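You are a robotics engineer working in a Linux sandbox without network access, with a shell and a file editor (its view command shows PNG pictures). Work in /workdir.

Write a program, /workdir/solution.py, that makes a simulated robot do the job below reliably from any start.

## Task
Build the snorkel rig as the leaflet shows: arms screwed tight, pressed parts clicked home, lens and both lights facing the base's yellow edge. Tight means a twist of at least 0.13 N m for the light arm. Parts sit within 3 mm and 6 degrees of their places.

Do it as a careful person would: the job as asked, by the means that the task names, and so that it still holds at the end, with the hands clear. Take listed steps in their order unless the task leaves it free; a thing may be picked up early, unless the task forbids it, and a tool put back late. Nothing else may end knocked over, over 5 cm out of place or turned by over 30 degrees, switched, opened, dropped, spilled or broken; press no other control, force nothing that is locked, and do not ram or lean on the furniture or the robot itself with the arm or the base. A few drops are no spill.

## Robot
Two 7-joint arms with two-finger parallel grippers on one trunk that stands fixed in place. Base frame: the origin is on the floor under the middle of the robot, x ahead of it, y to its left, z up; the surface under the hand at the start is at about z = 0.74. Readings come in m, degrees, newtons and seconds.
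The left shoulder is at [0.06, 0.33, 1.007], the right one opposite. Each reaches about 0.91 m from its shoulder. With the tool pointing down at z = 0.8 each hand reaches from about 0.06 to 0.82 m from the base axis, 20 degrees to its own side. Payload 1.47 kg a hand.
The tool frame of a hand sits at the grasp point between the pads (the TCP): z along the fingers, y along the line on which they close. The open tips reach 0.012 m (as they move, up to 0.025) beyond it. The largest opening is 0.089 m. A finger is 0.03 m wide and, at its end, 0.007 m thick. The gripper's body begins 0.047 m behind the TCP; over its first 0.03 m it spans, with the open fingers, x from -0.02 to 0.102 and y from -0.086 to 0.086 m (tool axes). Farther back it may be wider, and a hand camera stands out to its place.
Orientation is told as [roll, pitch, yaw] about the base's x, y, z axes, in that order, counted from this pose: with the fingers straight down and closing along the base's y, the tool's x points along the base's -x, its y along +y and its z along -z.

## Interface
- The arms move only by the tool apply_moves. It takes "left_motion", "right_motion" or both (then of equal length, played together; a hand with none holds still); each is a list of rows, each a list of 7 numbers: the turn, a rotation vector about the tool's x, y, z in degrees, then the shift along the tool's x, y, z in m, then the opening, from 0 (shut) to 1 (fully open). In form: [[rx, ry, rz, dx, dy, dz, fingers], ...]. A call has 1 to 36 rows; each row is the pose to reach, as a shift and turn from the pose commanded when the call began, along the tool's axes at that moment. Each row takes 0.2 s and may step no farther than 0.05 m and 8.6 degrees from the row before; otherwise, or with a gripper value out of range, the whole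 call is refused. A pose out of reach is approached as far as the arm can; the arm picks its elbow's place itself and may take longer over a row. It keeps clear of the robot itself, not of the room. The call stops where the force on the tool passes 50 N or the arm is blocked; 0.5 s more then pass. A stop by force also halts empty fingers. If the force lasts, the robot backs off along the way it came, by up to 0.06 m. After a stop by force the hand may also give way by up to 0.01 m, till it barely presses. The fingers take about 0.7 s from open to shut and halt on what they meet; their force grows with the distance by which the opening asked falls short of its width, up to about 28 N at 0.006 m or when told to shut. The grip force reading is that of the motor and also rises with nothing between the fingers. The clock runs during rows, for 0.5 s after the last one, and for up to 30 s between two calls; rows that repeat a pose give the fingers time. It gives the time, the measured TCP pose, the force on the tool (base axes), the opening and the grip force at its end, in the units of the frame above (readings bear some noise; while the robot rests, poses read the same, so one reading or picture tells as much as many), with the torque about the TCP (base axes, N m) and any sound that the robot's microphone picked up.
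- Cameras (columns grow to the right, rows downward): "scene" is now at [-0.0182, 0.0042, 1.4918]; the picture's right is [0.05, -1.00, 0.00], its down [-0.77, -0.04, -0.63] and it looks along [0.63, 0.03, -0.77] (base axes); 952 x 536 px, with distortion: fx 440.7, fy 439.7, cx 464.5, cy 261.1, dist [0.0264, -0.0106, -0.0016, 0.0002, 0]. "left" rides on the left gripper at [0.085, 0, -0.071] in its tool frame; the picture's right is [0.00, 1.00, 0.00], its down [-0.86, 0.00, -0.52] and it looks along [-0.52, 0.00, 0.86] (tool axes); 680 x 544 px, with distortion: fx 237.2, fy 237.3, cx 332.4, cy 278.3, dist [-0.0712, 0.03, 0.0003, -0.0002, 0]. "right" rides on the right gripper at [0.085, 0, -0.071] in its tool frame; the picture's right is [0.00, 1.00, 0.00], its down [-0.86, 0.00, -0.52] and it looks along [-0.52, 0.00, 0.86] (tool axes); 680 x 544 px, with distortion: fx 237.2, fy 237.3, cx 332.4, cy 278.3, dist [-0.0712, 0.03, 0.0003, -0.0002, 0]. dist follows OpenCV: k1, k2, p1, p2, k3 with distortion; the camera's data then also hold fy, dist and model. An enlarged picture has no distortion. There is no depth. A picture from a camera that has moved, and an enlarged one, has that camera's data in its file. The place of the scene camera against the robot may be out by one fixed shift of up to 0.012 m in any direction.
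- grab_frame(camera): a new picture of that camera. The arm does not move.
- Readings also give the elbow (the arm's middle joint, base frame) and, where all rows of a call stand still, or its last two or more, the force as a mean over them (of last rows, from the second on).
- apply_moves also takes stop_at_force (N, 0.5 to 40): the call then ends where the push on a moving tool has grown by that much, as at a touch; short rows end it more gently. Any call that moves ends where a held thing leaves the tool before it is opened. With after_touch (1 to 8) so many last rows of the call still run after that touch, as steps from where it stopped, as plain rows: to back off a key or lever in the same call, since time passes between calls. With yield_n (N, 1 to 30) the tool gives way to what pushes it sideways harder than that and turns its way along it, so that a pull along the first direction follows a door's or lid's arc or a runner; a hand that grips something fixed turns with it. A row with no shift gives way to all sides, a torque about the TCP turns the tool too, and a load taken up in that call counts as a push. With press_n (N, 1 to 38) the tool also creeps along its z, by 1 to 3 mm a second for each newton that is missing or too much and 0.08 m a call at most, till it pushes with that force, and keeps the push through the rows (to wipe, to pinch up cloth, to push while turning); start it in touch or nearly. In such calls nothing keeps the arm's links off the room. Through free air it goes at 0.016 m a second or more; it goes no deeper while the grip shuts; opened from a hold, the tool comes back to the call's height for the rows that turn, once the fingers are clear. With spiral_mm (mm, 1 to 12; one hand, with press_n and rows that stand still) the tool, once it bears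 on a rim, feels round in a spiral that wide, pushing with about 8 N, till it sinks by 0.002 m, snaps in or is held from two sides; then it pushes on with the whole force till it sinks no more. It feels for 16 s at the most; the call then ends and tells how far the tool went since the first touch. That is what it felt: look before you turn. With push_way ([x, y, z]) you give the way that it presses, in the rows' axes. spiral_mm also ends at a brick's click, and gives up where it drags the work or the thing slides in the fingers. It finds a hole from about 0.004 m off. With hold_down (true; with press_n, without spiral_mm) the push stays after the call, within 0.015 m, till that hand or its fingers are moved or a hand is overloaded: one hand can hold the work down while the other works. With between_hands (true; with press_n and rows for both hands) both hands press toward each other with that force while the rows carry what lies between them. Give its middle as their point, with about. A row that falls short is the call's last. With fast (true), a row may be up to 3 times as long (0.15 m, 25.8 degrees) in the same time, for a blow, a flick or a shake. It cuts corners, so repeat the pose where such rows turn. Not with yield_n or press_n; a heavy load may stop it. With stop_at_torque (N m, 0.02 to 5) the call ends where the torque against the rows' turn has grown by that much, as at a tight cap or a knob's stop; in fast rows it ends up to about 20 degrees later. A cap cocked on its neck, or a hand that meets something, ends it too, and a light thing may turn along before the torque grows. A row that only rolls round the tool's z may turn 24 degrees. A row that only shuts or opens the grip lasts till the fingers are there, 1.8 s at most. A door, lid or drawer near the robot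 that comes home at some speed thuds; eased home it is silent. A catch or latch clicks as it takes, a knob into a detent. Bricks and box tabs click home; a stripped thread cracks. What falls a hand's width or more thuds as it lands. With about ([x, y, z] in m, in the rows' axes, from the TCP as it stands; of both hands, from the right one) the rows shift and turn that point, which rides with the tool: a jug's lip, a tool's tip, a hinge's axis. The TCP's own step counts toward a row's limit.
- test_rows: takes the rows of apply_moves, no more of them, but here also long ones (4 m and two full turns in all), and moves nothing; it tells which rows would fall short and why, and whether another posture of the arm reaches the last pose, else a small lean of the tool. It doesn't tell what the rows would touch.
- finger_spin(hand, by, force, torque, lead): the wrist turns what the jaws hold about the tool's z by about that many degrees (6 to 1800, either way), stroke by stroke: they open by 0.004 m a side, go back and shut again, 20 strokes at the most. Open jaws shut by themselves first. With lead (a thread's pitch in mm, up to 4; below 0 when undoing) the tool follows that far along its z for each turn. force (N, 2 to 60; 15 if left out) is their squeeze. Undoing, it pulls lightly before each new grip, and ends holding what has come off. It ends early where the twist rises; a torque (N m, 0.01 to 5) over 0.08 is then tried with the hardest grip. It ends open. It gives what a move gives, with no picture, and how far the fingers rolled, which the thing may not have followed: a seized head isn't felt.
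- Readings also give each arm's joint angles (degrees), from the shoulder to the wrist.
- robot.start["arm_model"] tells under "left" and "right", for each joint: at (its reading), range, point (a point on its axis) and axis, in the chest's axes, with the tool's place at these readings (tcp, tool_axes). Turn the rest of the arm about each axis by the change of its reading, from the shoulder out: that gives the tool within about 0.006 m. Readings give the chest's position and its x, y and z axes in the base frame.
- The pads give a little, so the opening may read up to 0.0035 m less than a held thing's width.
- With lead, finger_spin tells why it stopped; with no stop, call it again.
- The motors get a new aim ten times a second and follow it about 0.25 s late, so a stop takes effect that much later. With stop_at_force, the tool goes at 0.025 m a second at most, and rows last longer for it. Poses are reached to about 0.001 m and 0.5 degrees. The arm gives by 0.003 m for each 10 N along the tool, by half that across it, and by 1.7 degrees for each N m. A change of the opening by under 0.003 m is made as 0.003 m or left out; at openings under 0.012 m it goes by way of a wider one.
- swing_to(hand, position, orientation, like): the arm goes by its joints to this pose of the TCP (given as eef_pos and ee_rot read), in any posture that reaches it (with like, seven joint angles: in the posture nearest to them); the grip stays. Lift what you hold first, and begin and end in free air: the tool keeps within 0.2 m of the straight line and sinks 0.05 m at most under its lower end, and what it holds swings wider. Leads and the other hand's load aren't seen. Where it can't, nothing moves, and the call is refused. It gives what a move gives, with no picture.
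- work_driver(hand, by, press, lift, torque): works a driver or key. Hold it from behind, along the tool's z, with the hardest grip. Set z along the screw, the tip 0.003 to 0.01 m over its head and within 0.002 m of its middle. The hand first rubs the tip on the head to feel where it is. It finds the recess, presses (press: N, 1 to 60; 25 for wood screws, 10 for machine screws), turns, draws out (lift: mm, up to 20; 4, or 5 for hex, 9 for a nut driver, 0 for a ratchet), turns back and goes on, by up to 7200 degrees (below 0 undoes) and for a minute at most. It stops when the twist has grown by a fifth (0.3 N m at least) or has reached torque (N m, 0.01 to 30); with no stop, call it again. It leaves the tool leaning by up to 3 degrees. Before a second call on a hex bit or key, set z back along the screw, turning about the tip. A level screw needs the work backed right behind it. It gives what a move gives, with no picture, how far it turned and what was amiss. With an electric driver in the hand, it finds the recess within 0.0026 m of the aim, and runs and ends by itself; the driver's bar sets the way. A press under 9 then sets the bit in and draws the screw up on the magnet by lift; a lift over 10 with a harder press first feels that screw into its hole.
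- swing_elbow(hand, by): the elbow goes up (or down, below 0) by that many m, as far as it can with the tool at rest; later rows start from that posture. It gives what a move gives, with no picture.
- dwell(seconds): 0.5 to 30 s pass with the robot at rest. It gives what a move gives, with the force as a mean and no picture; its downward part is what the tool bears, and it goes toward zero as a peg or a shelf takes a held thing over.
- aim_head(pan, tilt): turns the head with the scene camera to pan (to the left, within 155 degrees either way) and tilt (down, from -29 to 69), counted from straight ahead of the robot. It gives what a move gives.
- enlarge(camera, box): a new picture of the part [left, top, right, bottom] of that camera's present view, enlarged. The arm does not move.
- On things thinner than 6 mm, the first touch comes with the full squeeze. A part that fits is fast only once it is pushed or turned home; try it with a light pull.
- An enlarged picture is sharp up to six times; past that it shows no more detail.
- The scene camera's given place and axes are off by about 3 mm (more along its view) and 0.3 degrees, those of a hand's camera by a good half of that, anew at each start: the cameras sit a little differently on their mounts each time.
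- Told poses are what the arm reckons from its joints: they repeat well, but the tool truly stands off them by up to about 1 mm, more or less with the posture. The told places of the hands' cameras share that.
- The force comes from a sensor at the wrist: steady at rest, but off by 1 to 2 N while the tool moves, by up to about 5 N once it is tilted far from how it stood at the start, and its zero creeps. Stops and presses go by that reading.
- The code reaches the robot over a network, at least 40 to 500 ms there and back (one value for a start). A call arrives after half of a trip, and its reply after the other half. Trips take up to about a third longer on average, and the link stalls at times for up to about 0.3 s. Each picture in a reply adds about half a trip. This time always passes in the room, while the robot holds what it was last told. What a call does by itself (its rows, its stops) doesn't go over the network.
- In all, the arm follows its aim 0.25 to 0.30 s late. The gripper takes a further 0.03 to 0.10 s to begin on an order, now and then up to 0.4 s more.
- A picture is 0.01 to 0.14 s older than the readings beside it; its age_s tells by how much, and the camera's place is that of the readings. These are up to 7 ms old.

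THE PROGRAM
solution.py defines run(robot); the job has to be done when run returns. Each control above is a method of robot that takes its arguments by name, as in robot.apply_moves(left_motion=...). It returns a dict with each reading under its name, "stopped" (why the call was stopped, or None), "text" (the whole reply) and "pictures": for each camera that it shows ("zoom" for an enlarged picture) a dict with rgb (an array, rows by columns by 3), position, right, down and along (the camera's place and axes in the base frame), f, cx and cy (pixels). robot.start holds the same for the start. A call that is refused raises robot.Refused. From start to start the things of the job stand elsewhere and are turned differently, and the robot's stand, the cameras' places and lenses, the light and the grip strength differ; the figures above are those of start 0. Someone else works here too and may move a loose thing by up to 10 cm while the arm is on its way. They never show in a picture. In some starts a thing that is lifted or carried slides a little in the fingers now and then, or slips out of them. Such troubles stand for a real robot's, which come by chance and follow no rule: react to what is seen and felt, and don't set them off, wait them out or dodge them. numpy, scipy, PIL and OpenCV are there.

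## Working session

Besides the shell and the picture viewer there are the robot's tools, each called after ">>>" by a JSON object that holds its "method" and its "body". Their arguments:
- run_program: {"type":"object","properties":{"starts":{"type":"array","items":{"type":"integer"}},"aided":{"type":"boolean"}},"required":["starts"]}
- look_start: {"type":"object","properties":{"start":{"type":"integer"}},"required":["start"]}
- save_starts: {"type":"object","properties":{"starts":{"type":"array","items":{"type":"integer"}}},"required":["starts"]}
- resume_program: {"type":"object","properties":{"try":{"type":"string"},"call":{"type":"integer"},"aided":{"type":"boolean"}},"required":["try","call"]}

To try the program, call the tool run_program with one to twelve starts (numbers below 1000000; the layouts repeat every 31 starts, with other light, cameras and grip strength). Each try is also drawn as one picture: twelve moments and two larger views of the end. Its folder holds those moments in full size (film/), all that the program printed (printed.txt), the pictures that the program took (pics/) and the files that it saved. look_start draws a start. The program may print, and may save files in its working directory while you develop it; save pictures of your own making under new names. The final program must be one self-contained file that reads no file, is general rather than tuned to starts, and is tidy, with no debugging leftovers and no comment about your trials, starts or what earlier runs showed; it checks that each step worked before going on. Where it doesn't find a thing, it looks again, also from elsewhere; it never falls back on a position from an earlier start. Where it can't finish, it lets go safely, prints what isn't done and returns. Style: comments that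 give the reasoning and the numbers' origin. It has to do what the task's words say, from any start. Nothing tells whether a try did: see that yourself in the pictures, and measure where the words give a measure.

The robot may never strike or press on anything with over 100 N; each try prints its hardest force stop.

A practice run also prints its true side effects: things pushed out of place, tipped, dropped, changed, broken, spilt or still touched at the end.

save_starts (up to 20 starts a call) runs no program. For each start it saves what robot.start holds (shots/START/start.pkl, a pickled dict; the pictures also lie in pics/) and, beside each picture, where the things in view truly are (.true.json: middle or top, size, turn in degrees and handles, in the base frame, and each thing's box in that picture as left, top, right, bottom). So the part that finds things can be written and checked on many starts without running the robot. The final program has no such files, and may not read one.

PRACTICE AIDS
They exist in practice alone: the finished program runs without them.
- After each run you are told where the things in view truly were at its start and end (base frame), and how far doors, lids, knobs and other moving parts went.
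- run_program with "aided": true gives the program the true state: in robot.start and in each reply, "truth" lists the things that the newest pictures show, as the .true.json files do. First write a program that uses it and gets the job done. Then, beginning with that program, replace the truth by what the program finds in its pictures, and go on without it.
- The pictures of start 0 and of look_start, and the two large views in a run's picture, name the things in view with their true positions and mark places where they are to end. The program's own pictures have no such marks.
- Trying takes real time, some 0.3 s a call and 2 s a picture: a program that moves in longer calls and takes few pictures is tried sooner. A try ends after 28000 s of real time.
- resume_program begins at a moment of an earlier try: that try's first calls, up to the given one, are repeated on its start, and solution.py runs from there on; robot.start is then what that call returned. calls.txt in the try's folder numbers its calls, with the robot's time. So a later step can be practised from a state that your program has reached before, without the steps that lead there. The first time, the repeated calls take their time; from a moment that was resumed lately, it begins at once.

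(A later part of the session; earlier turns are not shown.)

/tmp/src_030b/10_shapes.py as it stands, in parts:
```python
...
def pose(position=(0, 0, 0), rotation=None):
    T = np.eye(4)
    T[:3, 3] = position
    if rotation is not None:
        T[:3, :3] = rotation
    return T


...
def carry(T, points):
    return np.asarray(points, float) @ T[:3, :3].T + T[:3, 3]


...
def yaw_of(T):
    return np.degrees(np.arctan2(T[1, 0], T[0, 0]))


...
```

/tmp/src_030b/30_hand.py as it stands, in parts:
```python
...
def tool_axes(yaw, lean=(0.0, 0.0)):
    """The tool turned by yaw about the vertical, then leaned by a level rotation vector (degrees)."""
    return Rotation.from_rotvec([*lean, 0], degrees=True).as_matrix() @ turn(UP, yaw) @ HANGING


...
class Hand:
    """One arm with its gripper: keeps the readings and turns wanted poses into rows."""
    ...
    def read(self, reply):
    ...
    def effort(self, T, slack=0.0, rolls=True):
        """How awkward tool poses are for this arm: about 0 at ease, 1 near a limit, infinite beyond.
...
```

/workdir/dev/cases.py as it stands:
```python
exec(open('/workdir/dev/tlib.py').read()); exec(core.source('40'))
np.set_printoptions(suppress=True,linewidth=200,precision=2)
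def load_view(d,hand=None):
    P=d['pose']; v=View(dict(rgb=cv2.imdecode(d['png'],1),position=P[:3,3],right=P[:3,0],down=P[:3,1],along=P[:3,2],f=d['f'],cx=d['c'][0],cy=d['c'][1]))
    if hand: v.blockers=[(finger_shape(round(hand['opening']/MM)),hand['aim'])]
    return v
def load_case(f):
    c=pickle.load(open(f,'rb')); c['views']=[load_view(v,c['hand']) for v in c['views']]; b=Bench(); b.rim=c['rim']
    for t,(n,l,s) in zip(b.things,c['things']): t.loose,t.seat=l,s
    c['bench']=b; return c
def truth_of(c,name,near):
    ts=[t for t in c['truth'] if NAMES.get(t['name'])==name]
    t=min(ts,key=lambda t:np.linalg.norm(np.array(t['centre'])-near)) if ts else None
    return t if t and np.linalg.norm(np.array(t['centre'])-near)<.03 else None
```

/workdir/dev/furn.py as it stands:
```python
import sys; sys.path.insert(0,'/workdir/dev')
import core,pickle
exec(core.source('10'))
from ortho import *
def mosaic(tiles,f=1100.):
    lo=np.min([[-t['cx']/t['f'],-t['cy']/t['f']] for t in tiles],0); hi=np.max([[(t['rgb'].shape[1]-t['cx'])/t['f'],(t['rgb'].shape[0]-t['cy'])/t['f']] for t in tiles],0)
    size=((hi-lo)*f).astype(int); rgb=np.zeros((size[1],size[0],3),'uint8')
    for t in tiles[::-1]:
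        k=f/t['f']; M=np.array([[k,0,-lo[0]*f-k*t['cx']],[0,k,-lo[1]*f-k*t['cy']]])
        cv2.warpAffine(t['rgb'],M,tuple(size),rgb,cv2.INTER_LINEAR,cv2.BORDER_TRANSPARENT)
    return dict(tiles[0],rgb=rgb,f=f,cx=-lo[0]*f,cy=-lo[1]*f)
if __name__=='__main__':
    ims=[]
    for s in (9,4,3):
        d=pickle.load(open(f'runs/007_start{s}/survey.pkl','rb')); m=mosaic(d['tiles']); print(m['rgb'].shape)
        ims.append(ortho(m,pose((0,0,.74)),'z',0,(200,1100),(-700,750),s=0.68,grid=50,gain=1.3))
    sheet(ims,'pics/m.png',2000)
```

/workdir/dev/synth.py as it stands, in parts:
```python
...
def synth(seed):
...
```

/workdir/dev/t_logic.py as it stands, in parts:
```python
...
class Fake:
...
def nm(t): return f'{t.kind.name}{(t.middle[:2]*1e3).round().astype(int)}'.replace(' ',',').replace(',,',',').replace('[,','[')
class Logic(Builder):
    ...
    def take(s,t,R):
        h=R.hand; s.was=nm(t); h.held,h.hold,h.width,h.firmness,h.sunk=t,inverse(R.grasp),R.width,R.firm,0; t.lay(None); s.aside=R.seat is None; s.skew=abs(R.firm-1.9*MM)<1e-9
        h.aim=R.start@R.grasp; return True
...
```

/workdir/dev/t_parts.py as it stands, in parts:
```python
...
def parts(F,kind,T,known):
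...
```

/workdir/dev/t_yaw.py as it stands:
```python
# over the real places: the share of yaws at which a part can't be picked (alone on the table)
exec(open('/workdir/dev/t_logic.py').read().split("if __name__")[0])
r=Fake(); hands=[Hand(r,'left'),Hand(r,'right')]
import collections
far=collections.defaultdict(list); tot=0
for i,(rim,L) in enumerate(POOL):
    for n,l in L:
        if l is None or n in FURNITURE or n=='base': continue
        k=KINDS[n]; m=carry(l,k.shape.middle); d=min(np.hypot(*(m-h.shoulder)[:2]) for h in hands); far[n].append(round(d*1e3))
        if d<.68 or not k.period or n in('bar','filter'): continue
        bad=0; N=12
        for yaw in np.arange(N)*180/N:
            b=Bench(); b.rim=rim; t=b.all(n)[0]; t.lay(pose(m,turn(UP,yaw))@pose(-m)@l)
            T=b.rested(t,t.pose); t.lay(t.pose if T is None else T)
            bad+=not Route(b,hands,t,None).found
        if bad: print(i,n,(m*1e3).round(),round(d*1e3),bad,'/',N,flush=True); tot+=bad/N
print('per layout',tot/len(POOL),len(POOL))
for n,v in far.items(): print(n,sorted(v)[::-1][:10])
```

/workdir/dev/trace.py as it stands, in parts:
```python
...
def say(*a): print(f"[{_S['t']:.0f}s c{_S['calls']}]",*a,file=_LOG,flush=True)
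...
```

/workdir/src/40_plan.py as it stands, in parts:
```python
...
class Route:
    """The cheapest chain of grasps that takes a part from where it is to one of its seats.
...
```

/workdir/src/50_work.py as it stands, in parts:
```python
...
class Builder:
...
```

```bash
cd /workdir; cat dev/mk; cat dev/trace.py; cat dev/nd; ls dev
```

```text
#!/bin/bash
cd /workdir && python3 dev/mkexp.py 99 "$@" dev/trace.py && python3 dev/names.py
# ---- dev tracing (never part of the final file)
import pickle as _pk, time as _tm, traceback as _tb, os as _os
from PIL import Image as _Im, ImageDraw as _Dr
_LOG=open('log.txt','w'); _S=dict(t=0,n=0,calls=0,b=None,v=0); _os.makedirs('ov',exist_ok=True); _os.makedirs('cases',exist_ok=True)
np.set_printoptions(suppress=True,linewidth=250)
def say(*a): print(f"[{_S['t']:.0f}s c{_S['calls']}]",*a,file=_LOG,flush=True)
def mm(v): return np.round(np.asarray(v)*1e3,1)
def fp(T): return 'None' if T is None else f"{mm(T[:3,3])}y{yaw_of(T):.1f}l{lean_of(T):.1f}"
def ft(T): y,l=yaw_and_lean(T); return f"{mm(T[:3,3]).round().astype(int)}y{y:.0f}l{np.round(l).astype(int)}"
def fd(A,B,about=None): d=offset_from(A,B,B[:3,3] if about is None else about); return f"d{mm(d[3:])}r{np.degrees(d[:3]).round(1)}"
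_NAMES={'rig base':'base','white dive camera':'camera','anti-fog cartridge':'cartridge','dive filter':'filter','bridge bar':'bar','blue grip':'grip','orange float':'float','dive housing':'housing','housing lid':'lid','bubble level':'level','light arm':'arm','dive light':'light'}
class _Robot:
    def __init__(s,r): s._r=r
    def __getattr__(s,k):
        f=getattr(s._r,k)
        if k in('start','Refused'): return f
        def g(**kw):
            _S['calls']+=1
            try: r=f(**kw)
            except s._r.Refused as x: say('REFUSED',k,str(x)[:200]); raise
            _S['text']=r.get('text',''); _S['t']=r.get('clock',_S['t']) or _S['t']
            if 'truth' in r: _S['truth']=r['truth']
            if k in('apply_moves','finger_spin','swing_to','dwell'):
                h=kw.get('hand') or ('left' if 'left_motion' in kw else 'right'); o={a:b for a,b in kw.items() if not a.endswith('_motion') and a not in('position','orientation','like','hand','push_way','stop_at_force')}
                extra={a:b for a,b in r.items() if not a.startswith(('left','right','chest','head','truth','pictures','text','clock','stopped'))}
                st=r['stopped']; st='FORCE' if st and 'as much as was asked' in st and k=='apply_moves' else st
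                if o or (st and st!='FORCE') or extra or k=='finger_spin' or _S.get('tool') is not None:
                    at=fd(pose(r[h+'_eef_pos'],_S['tool'][:3,:3]),_S['tool']).split('r')[0] if _S.get('tool') is not None else mm(r[h+'_eef_pos'])
                    say(f"   {k[:5]} {h[0]} {o or ''} {at} F{r[h+'_wrist_force']} Tz{r[h+'_wrist_torque'][2]} w{r[h+'_opening']*1e3:.1f} {st or ''} {extra or ''}")
            return r
        return g
def _draw(view,things,tag,zone=None):
    im=_Im.fromarray((view.rgb*1.4).clip(0,255).astype('uint8')); d=_Dr.Draw(im)
    for i,(s,T) in enumerate(things):
        p,a,w,o=view.edges_of(s,T,[*things[:i],*things[i+1:]])
        for (u,v),oo in zip(view.project(p),o): d.rectangle([u,v,u+1,v+1] if view.size[0]<900 else [u,v,u,v],fill=(0,255,255) if oo.any() else (255,0,255))
    _S['n']+=1; d.text((4,16),f"{_S['n']} {tag}",fill=(255,255,0)); im.save(f"ov/{_S['n']:03d}_{tag}.jpg",quality=88); return f"#{_S['n']}"
def _pv(v): return dict(png=cv2.imencode('.png',v.rgb)[1],pose=v.pose,f=v.focal[1],c=v.centre)
def _case(tag,b,hand,views,**k):
    _pk.dump(dict(tag=tag,views=[_pv(v) for v in views],things=[(t.kind.name,t.loose,t.seat) for t in b.things],rim=b.rim,truth=_S.get('truth',[]),
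        hand=hand and dict(name=hand.name,aim=hand.aim,pose=hand.pose,opening=hand.opening,hold=hand.hold,held=hand.held and b.things.index(hand.held),width=hand.width,rgb=hand.camera.table_rgb,on_tool=hand.camera.on_tool),**k),open(f"cases/{_S['n']:03d}_{tag}.pkl",'wb'))
def _wrap(cls,name,before=None,after=None):
    if not hasattr(cls,name): return
    f=getattr(cls,name)
    def g(self,*a,**k):
        c=before(self,*a) if before else None; err=r=None
        try: r=f(self,*a,**k); return r
        except Trouble as e: err=e; raise
        except Exception as e:
            if name in('fill','set_up','park','stage'): say('EXC',_tb.format_exc()[-700:]); print('EXC',repr(e)[:100])
            err=e; raise
        finally:
            try: after and after(self,c,r,err,*a)
            except Exception: say('trace error',_tb.format_exc()[-300:])
    setattr(cls,name,g)
def _truth_err(kind,T):
    c=[t for t in _S.get('truth',[]) if _NAMES.get(t['name'])==kind.name]
    if not c or T is None: return ''
    h=carry(T,kind.shape.hull); m=(h.min(0)+h.max(0))/2 if _S.get('bbox') else carry(T,kind.shape.middle); t=min(c,key=lambda t:np.linalg.norm(m-t['centre']))
    return f"err{mm(m-t['centre'])}"+(f"y{wrapped(yaw_of(T)-t['yaw'],kind.period):.0f}" if kind.period and t['tilt']<20 else '')+f"t{t['tilt']}/{lean_of(T):.0f}" if np.linalg.norm(m-t['centre'])<.04 else ''
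_sc=Finder.score
def _score(s,kind,T,*a):
    r=_sc(s,kind,T,*a); _S['sc'].append((r[0],T,s.view,r[1])); return r
Finder.score=_score; _S['sc']=[]
_fit=fit
def fit(views,things,known,reach=3*MM,others=(),prior=None,zone=None):
    r=_fit(views,things,known,reach,others,prior,zone); _S['fit']=(views,things,prior,r); _S['mets'].append(r[1]); return r
_S['mets']=[]
def _reset(x=None): _S['sc']=[]; _S['mets']=[]; return x
def _a_pin(s,c,r,e,finder,thing,radius):
    k,T=thing.kind,thing.pose; h=_S['hand']
    say('LOW inspect' if r<.62 else 'inspect',k.name,h.name[0],fp(T) if radius>.02 else '',fd(T,c,carry(c,k.shape.middle)),round(r,2),f'n{len(thing.views)}',_truth_err(k,T),_draw(finder.view,[(k.shape,T)],'in_'+k.name))
    _case('in_'+k.name,s,h,[finder.view],index=s.things.index(thing),before=c,T=T)
def _a_hold(s,c,r,e,hand,*a):
    k=hand.held.kind; T=hand.aim@hand.hold; sc=[x[0] for x in _S['sc']]; vs=_S['fit'][0]
    say('SLID hold' if r else 'hold',k.name,f'w{hand.opening*1e3:.1f}',fd(hand.hold,c,np.array([0,0,.019])),np.round([sc[0],max(sc[1:])] if len(sc)>1 else sc,2),_truth_err(k,T),e or '',_draw(vs[0],[(k.shape,T)],'hold_'+k.name))
    _case('hold_'+k.name,s.bench,hand,vs,before=c)
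def _a_rig(s,c,r,e,vs,others):
    b=s.bench; m=_S['mets']; say('LOW rig' if max(m)<.5 else 'rig',fd(b.base.pose,c),f'met{max(m):.2f}/{len(m)}',_truth_err(b.base.kind,b.base.pose),e or '',_draw(vs[0],[b.base.body,*b.riders(b.base,b.base.pose),*others],'rig')); _S['wide']=vs
def _a_sight(s,c,r,e,hand,seat):
    if e: return
    vs,th,nom,(T,met)=_S['fit']; rc=seat.receiver.thing if seat.receiver else s.bench.base
    say('LOW mouth' if met<.45 else 'mouth',rc.kind.name,fd(T,nom,seat.zone(s.bench)[0].mean(0)),f'met{met:.2f}',*[_draw(v,[(rc.kind.shape,T),(hand.held.kind.shape,hand.aim@hand.hold)]+s.bench.bodies(rc),'mouth_'+seat.kind.name) for v in vs])
    _case('sight_'+seat.kind.name,s.bench,hand,_S['wide'],zone=seat.zone(s.bench),receiver=s.bench.things.index(rc))
def _a_verify(s,c,r,e,hand,thing,seat,felt=False):
    k=thing.kind; sc,T,v,ins=_S['sc'][0]; vs=_S['fit'][0]
    if len(vs)>1: say('LOW second look',np.round([x[0] for x in _S['sc']],2),_draw(vs[0],[(k.shape,T)],'ver2_'+k.name))
    if thing.loose is not None: T=thing.loose
    say('verify' if seat.thing and sc>.5 else 'LOW verify',k.name,'seated' if seat.thing else 'loose' if thing.loose is not None else 'absent',fd(inverse(s.bench.base.pose)@T,seat.place,carry(seat.place,k.shape.middle)),np.round([sc,max(x[0] for x in _S['sc']),ins],2),_truth_err(k,T),e or '',_draw(v,[(k.shape,T)],'ver_'+k.name))
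    _case('ver_'+k.name,s.bench,hand,[v],index=s.bench.things.index(thing),T=T)
def _a_route(s,c,r,e,bench,hands,thing,seat,holder=None,*a):
    L=_S.get('links')
    if holder and s.found and len(L)==1 or s.found and not seat and not holder and not a and _S.get('quiet'): return
    say('route' if s.found and len(L)==2 and seat else 'ROUTE',thing.kind.name,'held' if holder else '',f'{_tm.process_time()-c:.1f}s',' '.join(f"{hands[h].name[0]}{lean_of(s.poses[p]@s.tools[g]@pose(rotation=HANGING)):.0f}({s.cost[p,h,g]:.1f})d{1e3*s.firmness[g]:.0f}w{s.widths[g]*1e3:.0f}" for p,h,g in L) if s.found else 'NONE')
def _a_seek(s,c,r,e,finder,things,rounds):
    if not things or _S.get('pin'): return
    out=[]
    for t,b in zip(things,c[1]):
        sc=finder.rating(t.kind,t.pose,s.bodies(t)) if t.pose is not None else 0
        if len(things)<8 or sc<.65: out.append(f"{t.kind.name}:{sc:.2f}"+('' if len(things)>=8 or t.pose is None else ' kept' if t.pose is b else f' {fp(t.pose)}'+('' if b is None else f' moved{distance(b,t.pose)*1e3:.0f}')+' '+_truth_err(t.kind,t.pose)))
    say('SEEK','far' if rounds is FROM_AFAR else 'near',f'{_tm.process_time()-c[0]:.0f}s',*out,_draw(finder.view,s.bodies(),'survey'))
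    _case('survey',s,None,[finder.view],missing=[s.things.index(t) for t in things])
def _tool(T): _S['tool']=T
def _set(k,v): _S[k]=v
_wrap(Builder,'study',lambda s,t:say('STUDY',t.kind.name))
_wrap(Builder,'note_strays',None,lambda s,*a:s.bench.strays and say('strays',[(len(p),mm(p.mean(0)).round().tolist()) for p in s.bench.strays[:5]]))
_wrap(Builder,'examine',lambda s,h,*a:_set('hand',h))
_wrap(Bench,'pin_down',lambda s,f,t,*a:(_set('pin',1),_reset(t.pose))[1],lambda *a:(_set('pin',0),_a_pin(*a)))
_wrap(Builder,'measure_hold',lambda s,h,*a:_reset(h.hold),_a_hold)
_wrap(Builder,'locate_rig',lambda s,*a:_reset(s.bench.base.pose),_a_rig)
_wrap(Builder,'sight',None,_a_sight)
_wrap(Builder,'verify',lambda *a:_reset(),_a_verify)
_wrap(Builder,'drive',lambda s,h,seat,level:_tool(pose((*h.aim[:2,3],level),h.aim[:3,:3])),lambda s,c,r,e,*a:(_tool(None),r is False and say('STUCK')))
_wrap(Builder,'let_go',lambda *a:_tool(None))
_wrap(Builder,'hunt',lambda s,t,*a:say('HUNT',t.kind.name))
_wrap(Builder,'fill',lambda s,seat:say('=====',seat.kind.name,mm(seat.place[:3,3]),f'cpu{_tm.process_time():.0f}'),lambda s,c,r,e,seat:(_tool(None),e and say('TROUBLE',e)))
_wrap(Builder,'travel',lambda s,*a:_S['t'],lambda s,c,r,e,h,goal,*a:say('go' if r else 'NOGO',h.name[0],ft(goal),f"{_S['t']-c:.0f}s",'' if r else f"q{h.joints.round().astype(int)} at {ft(h.pose)} {e or ''}"))
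_wrap(Hand,'reaches',None,lambda s,c,r,e,*a:r or say('UNREACH',_S.get('text','')[:300]))
_wrap(Hand,'follow',None,lambda s,c,r,e,poses:r is False and say('SHORT',s.name[0],ft(s.pose),'for',ft(poses[-1]),s.joints.round().astype(int)))
_wrap(Hand,'swing_home',lambda s:(s.joints,_S['t']),lambda s,c,r,e:say('swing',s.name[0],c[0].round().astype(int),s.joints.round().astype(int),f"{_S['t']-c[1]:.0f}s",e or ''))
_wrap(Builder,'set_up',None,lambda s,c,r,e:say('set up',e or '',f"met{max(_S['mets'][-81:]):.2f}",*[t.kind.name+_truth_err(t.kind,t.pose)[3:].split(']')[0] for t in s.bench.placed() if _truth_err(t.kind,t.pose)]))
_wrap(Route,'chain',None,lambda s,c,r,e,*a:_set('links',r))
_wrap(Route,'__init__',lambda *a:_tm.process_time(),_a_route)
_wrap(Builder,'stage',lambda *a:_set('quiet',1),lambda *a:_set('quiet',0))
_wrap(Builder,'choose',lambda *a:_set('quiet',0))
_wrap(Bench,'seek',lambda s,f,things,*a:(_tm.process_time(),[t.pose for t in things]),_a_seek)
_wrap(HandCamera,'calibrate',lambda s:s.on_tool,lambda s,c,r,e,*a:say('mount',s.name,fd(s.on_tool,c),round(r,2)))
def _fk(m,q):
    T=pose((0,0,1.007)); pts=[]
    for p,ax,at,a in zip(np.array(m['point']),np.array(m['axis']),m['at'],q):
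        pts.append(carry(T,p)); R=turn(ax,a-at); T=T@pose(p-R@p,R)
    return np.array(pts)
def _near(s,c,r,e,*a):
    b=_S['b']
    if b is None or b.bench.rim is None or b.bench.base.pose is None or distance(s.pose,s.home)<.03: return
    P=_fk(b.robot.start['arm_model'][s.name] if 'arm_model' in b.robot.start else None,s.joints); W=P[4]; miss=np.linalg.norm(s.wrists(s.pose)-W,axis=1).min()
    cl=b.bench.cloud(); way=P[3]-W; t=np.clip((cl-W)@way/(way@way),0,1)[:,None]; gap=np.linalg.norm(cl-W-t*way,axis=1).min()
    key=(round(miss*100),round(gap*100))
    if (miss>.03 or gap<.078) and key!=_S.get('key'): _S['key']=key; say('NEAR',s.name[0],f'wrist off {miss*1e3:.0f} gap {gap*1e3:.0f}',ft(s.pose),s.joints.round().astype(int))
_wrap(Hand,'follow',None,_near)
_wrap(Builder,'build',lambda s:_set('b',s))
_wrap(Builder,'park',None,None)
_run=run
def run(robot):
    try: _run(_Robot(robot))
    except Exception: say('EXC',_tb.format_exc()); print('EXC',_tb.format_exc()[-200:])
    say('END',f'cpu{_tm.process_time():.0f}')
_wrap(Bench,'check_heading',lambda s,*a:_reset(s.base.pose),lambda s,c,r,e,*a:(s.base.pose is not c or len(_S['mets'])>1) and say('HEADING',fd(s.base.pose,c),np.round([_S['mets'][0],max(_S['mets'])],2),_truth_err(s.base.kind,s.base.pose)))
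_wrap(Builder,'stage',lambda *a:say('===== stage'),lambda s,c,r,e,*a:e and say('TROUBLE',e))
_wrap(Builder,'peck',lambda *a:say('PECK'))
#!/bin/bash
# compact notable lines
W=${W:-150} /workdir/dev/nt "$@" | grep -v "SPIRAL\|NOGO.*slipped\|== " | sed 's/TROUBLE the \(.*\) slipped out of the hand/slip \1/; s/ at \[\([-0-9 ]*\)\]y.* [0-9]*\/[0-9]*$/ \1/'
bund2.py
bundle.py
cases.py
col.pkl
col2.py
colplot.py
colstat.py
core.py
ed.py
exp1.py
exp2.py
exp3.py
exp_common.py
fit1.pkl
fit1.py
fit2.pkl
fit2.py
fit3.py
fit4.py
fitfinger.py
fk.py
furn.py
lg
lib0.py
mk
mkexp.py
models.py
mont.py
names.py
nd
nt
ortho.py
ov.py
pmodels.py
reach0.py
reach1.py
synth.py
t_armyaw.py
t_cal.py
t_cal2.py
t_dbg.py
t_find.py
t_flip.py
t_hold.py
t_leaf.py
t_leaf2.py
t_logic.py
t_mock.py
t_one.py
t_parts.py
t_pin.py
t_pin1.py
t_plan.py
t_reseek.py
t_rigyaw.py
t_route.py
t_seek.py
t_seq.py
t_survey.py
t_syn.py
t_white.py
t_why.py
t_yaw.py
tlib.py
trace.py
v_hold.py
x_drop.py
x_grip.py
x_miss.py
x_p.py
x_twist.py
```

```bash
cd /workdir; export OMP_NUM_THREADS=1; pkill -f t_logic.py; tail -n +17 /tmp/syn_a.txt /tmp/syn_b.txt; cat dev/x_drop.py; cat > dev/x_skew.py <<'EOF'
# dev: in some starts, force a skew grasp at the first pick of the housing, lid and one light
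_choose0=Builder.choose; _done=set()
def _choose(s,parts,seat):
    if seat and parts and int(abs(s.robot.start['left_eef_pos'][0])*1e4)%3==0 and parts[0].kind.name in('housing','lid','light') and parts[0].kind.name not in _done:
        t=parts[0]
        if t.views or t.kind.name!='light':
            for sk in (20,-20):
                R=Route(s.bench,s.hands,t,None,barred=s.barred,skew=sk)
                if R.found: say('FORCED SKEW',t.kind.name,sk); s.subject=t; return t,R
    return _choose0(s,parts,seat)
Builder.choose=_choose
_lift0=Builder.lift
def _lift(s,h,*a): _done.add(h.held.kind.name); return _lift0(s,h,*a)
Builder.lift=_lift
EOF
sed -i 's/s.skew=abs(R.firm-1.9\*MM)<1e-9/s.skew=R.skew/; s/h.held,h.hold,h.width,h.firmness,h.sunk=t,inverse(R.grasp)/h.held,h.hold,h.width,h.firmness,h.sunk=t,inverse(R.grasp)@R.twist/' dev/t_logic.py
sed -i 's/bad+=not Route(b,hands,t,None).found/bad+=not any(Route(b,hands,t,None,skew=s).found for s in (0,20,-20))/' dev/t_yaw.py
dev/mk dev/x_skew.py; (python3 dev/t_logic.py seeds 3 63 > /tmp/a.txt 2>&1 &) ; python3 dev/t_yaw.py | head -5; cat /tmp/a.txt; ls runs | tail -14
```

```text
==> /tmp/syn_a.txt <==
16 46s bar
17 58s light
18 49s bar arm light
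19 38s light
20 38s camera light
21 24s float light
22 17s light
23 4s FAIL(fill) Trouble('no hand gets at the next part') lid[773,-417] y-94 l0

==> /tmp/syn_b.txt <==
76 24s
77 46s arm light light
78 45s light light
79 47s bar
80 23s
81 28s housing light
82 20s
83 39s arm arm light light
# dev only: opens the jaws in mid-carry
_follow=Hand.follow; _D=dict(rng=None,done=set())
def _dropper(s,poses):
    b=_S['b']
    if _D['rng'] is None: _D['rng']=np.random.default_rng(int(abs(sum(s.robot.start['left_joint angles']))*10)+DROP_SEED)
    if s.held and len(poses)>=4 and id(s.held) not in _D['done']:
        _D['done'].add(id(s.held)); rng=_D['rng']
        if rng.random()<DROP_P.get(s.held.kind.name,DROP_P['*']):
            k=rng.integers(0,min(len(poses)-2,30)); ps=poses[:k+4]; rows=s.rows(ps)
            for r in rows[k:]: r[6]=min(1,(s.width+.008)/WIDEST)
            say('DROP',s.held.kind.name,'at',ft(poses[k]),f'{k}/{len(poses)}')
            s.read(s.robot.apply_moves(**{f'{s.name}_motion':rows})); s.aim=ps[-1]; s.play([s.aim])
    return _follow(s,poses)
Hand.follow=_dropper
17 housing [ 853. -315.  761.] 793 1 / 12
per layout 0.0028735632183908046 29
float [887, 856, 849, 842, 828, 803, 801, 796, 795, 787]
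grip [802, 762, 751, 724, 703, 699, 688, 686, 663, 644]
lid [731, 694, 670, 664, 660, 645, 632, 596, 594, 582]
3 18s MOVE arm[605,250] MOVE arm[623,319] MOVE arm[300,-20] FAIL(fill) Trouble('no hand gets at the next part') arm[300,-140] y120 l0
63 48s FAIL(stage) Trouble('no hand gets at the next part') light[890,337] y118 l80 float MOVE SKEW light[890,337]
029_start78
029_start79
030_start100
030_start20
030_start21
030_start22
030_start23
030_start24
030_start25
030_start26
030_start27
030_start28
030_start29
030_start30
```

```bash
cd /workdir; export OMP_NUM_THREADS=1; cat > /tmp/t.py <<'EOF'
exec(open('/workdir/dev/t_logic.py').read().split("if __name__")[0])
r=Fake(); hands=[Hand(r,'left'),Hand(r,'right')]
def st(B):
    out=[]
    for x in (-.1,.1):
        p=carry(B,(x,0,0)); out.append(round(1e3*min(np.hypot(*(p-h.shoulder)[:2]) for h in hands)))
    return out
rows=[(max(st(dict(L)['base'])),(dict(L)['base'][:2,3]*1e3).round().tolist(),round(yaw_of(dict(L)['base']))) for rim,L in POOL]
for r_ in sorted(rows)[::-1]: print(r_)
B=synth(3).base.pose; print('seed3',st(B),B[:2,3],yaw_of(B))
h=hands[0]
for z in (.90,.92,.95,.98):
  print(z,max(d for d in np.arange(.5,.8,.002) if np.isfinite(h.effort(pose((.06+d,.33,z),tool_axes(180))))))
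EOF
python3 /tmp/t.py
```

```text
(657, [595.0, -145.0], 173)
(653, [641.0, -99.0], -80)
(631, [615.0, 61.0], -87)
(616, [516.0, 20.0], 148)
(613, [602.0, -47.0], -93)
(612, [574.0, -96.0], -92)
(596, [621.0, 176.0], -102)
(591, [573.0, -47.0], -95)
(582, [504.0, 37.0], -52)
(580, [483.0, 60.0], 9)
(573, [528.0, -233.0], 172)
(572, [551.0, -64.0], -90)
(565, [517.0, 19.0], 117)
(559, [458.0, -68.0], -4)
(555, [562.0, 12.0], -92)
(551, [429.0, 18.0], -169)
(548, [511.0, -35.0], 75)
(545, [461.0, -117.0], -179)
(536, [416.0, 45.0], 2)
(534, [473.0, -12.0], 57)
(532, [420.0, 58.0], -177)
(531, [435.0, 106.0], 170)
(523, [458.0, 173.0], 178)
(519, [396.0, -76.0], -154)
(514, [458.0, -207.0], -179)
(514, [393.0, 26.0], -167)
(503, [440.0, -62.0], 75)
(490, [441.0, -43.0], 128)
(486, [478.0, -7.0], -93)
seed3 [716, 535] [0.62 0.05] 178.22678621692964
0.9 0.7040000000000002
0.92 0.6980000000000002
0.95 0.6900000000000002
0.98 0.6800000000000002
```

```bash
cd /workdir; export OMP_NUM_THREADS=1; cp -r src /tmp/src_031; timeout 500 python3 dev/t_mock.py runs/030_start21/cases/001_survey.pkl 2>&1 | tail -5; nohup python3 dev/t_logic.py 23 60 > /tmp/syn_a.txt 2>&1 &
```

```text
  route arm 0.1s l0(0.2)d42w16 l0(0.2)d42w16
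  route arm 0.1s l0(0.2)d42w16 l0(0.2)d42w16 r0(0.2)d42w16 r0(0.2)d42w16
  route float 11.9s l10(1.0)d8w46 l10(1.3)d8w46
The snorkel rig is built.
runs/030_start21/cases/001_survey.pkl robot time 688 cpu 93 seated 17
```

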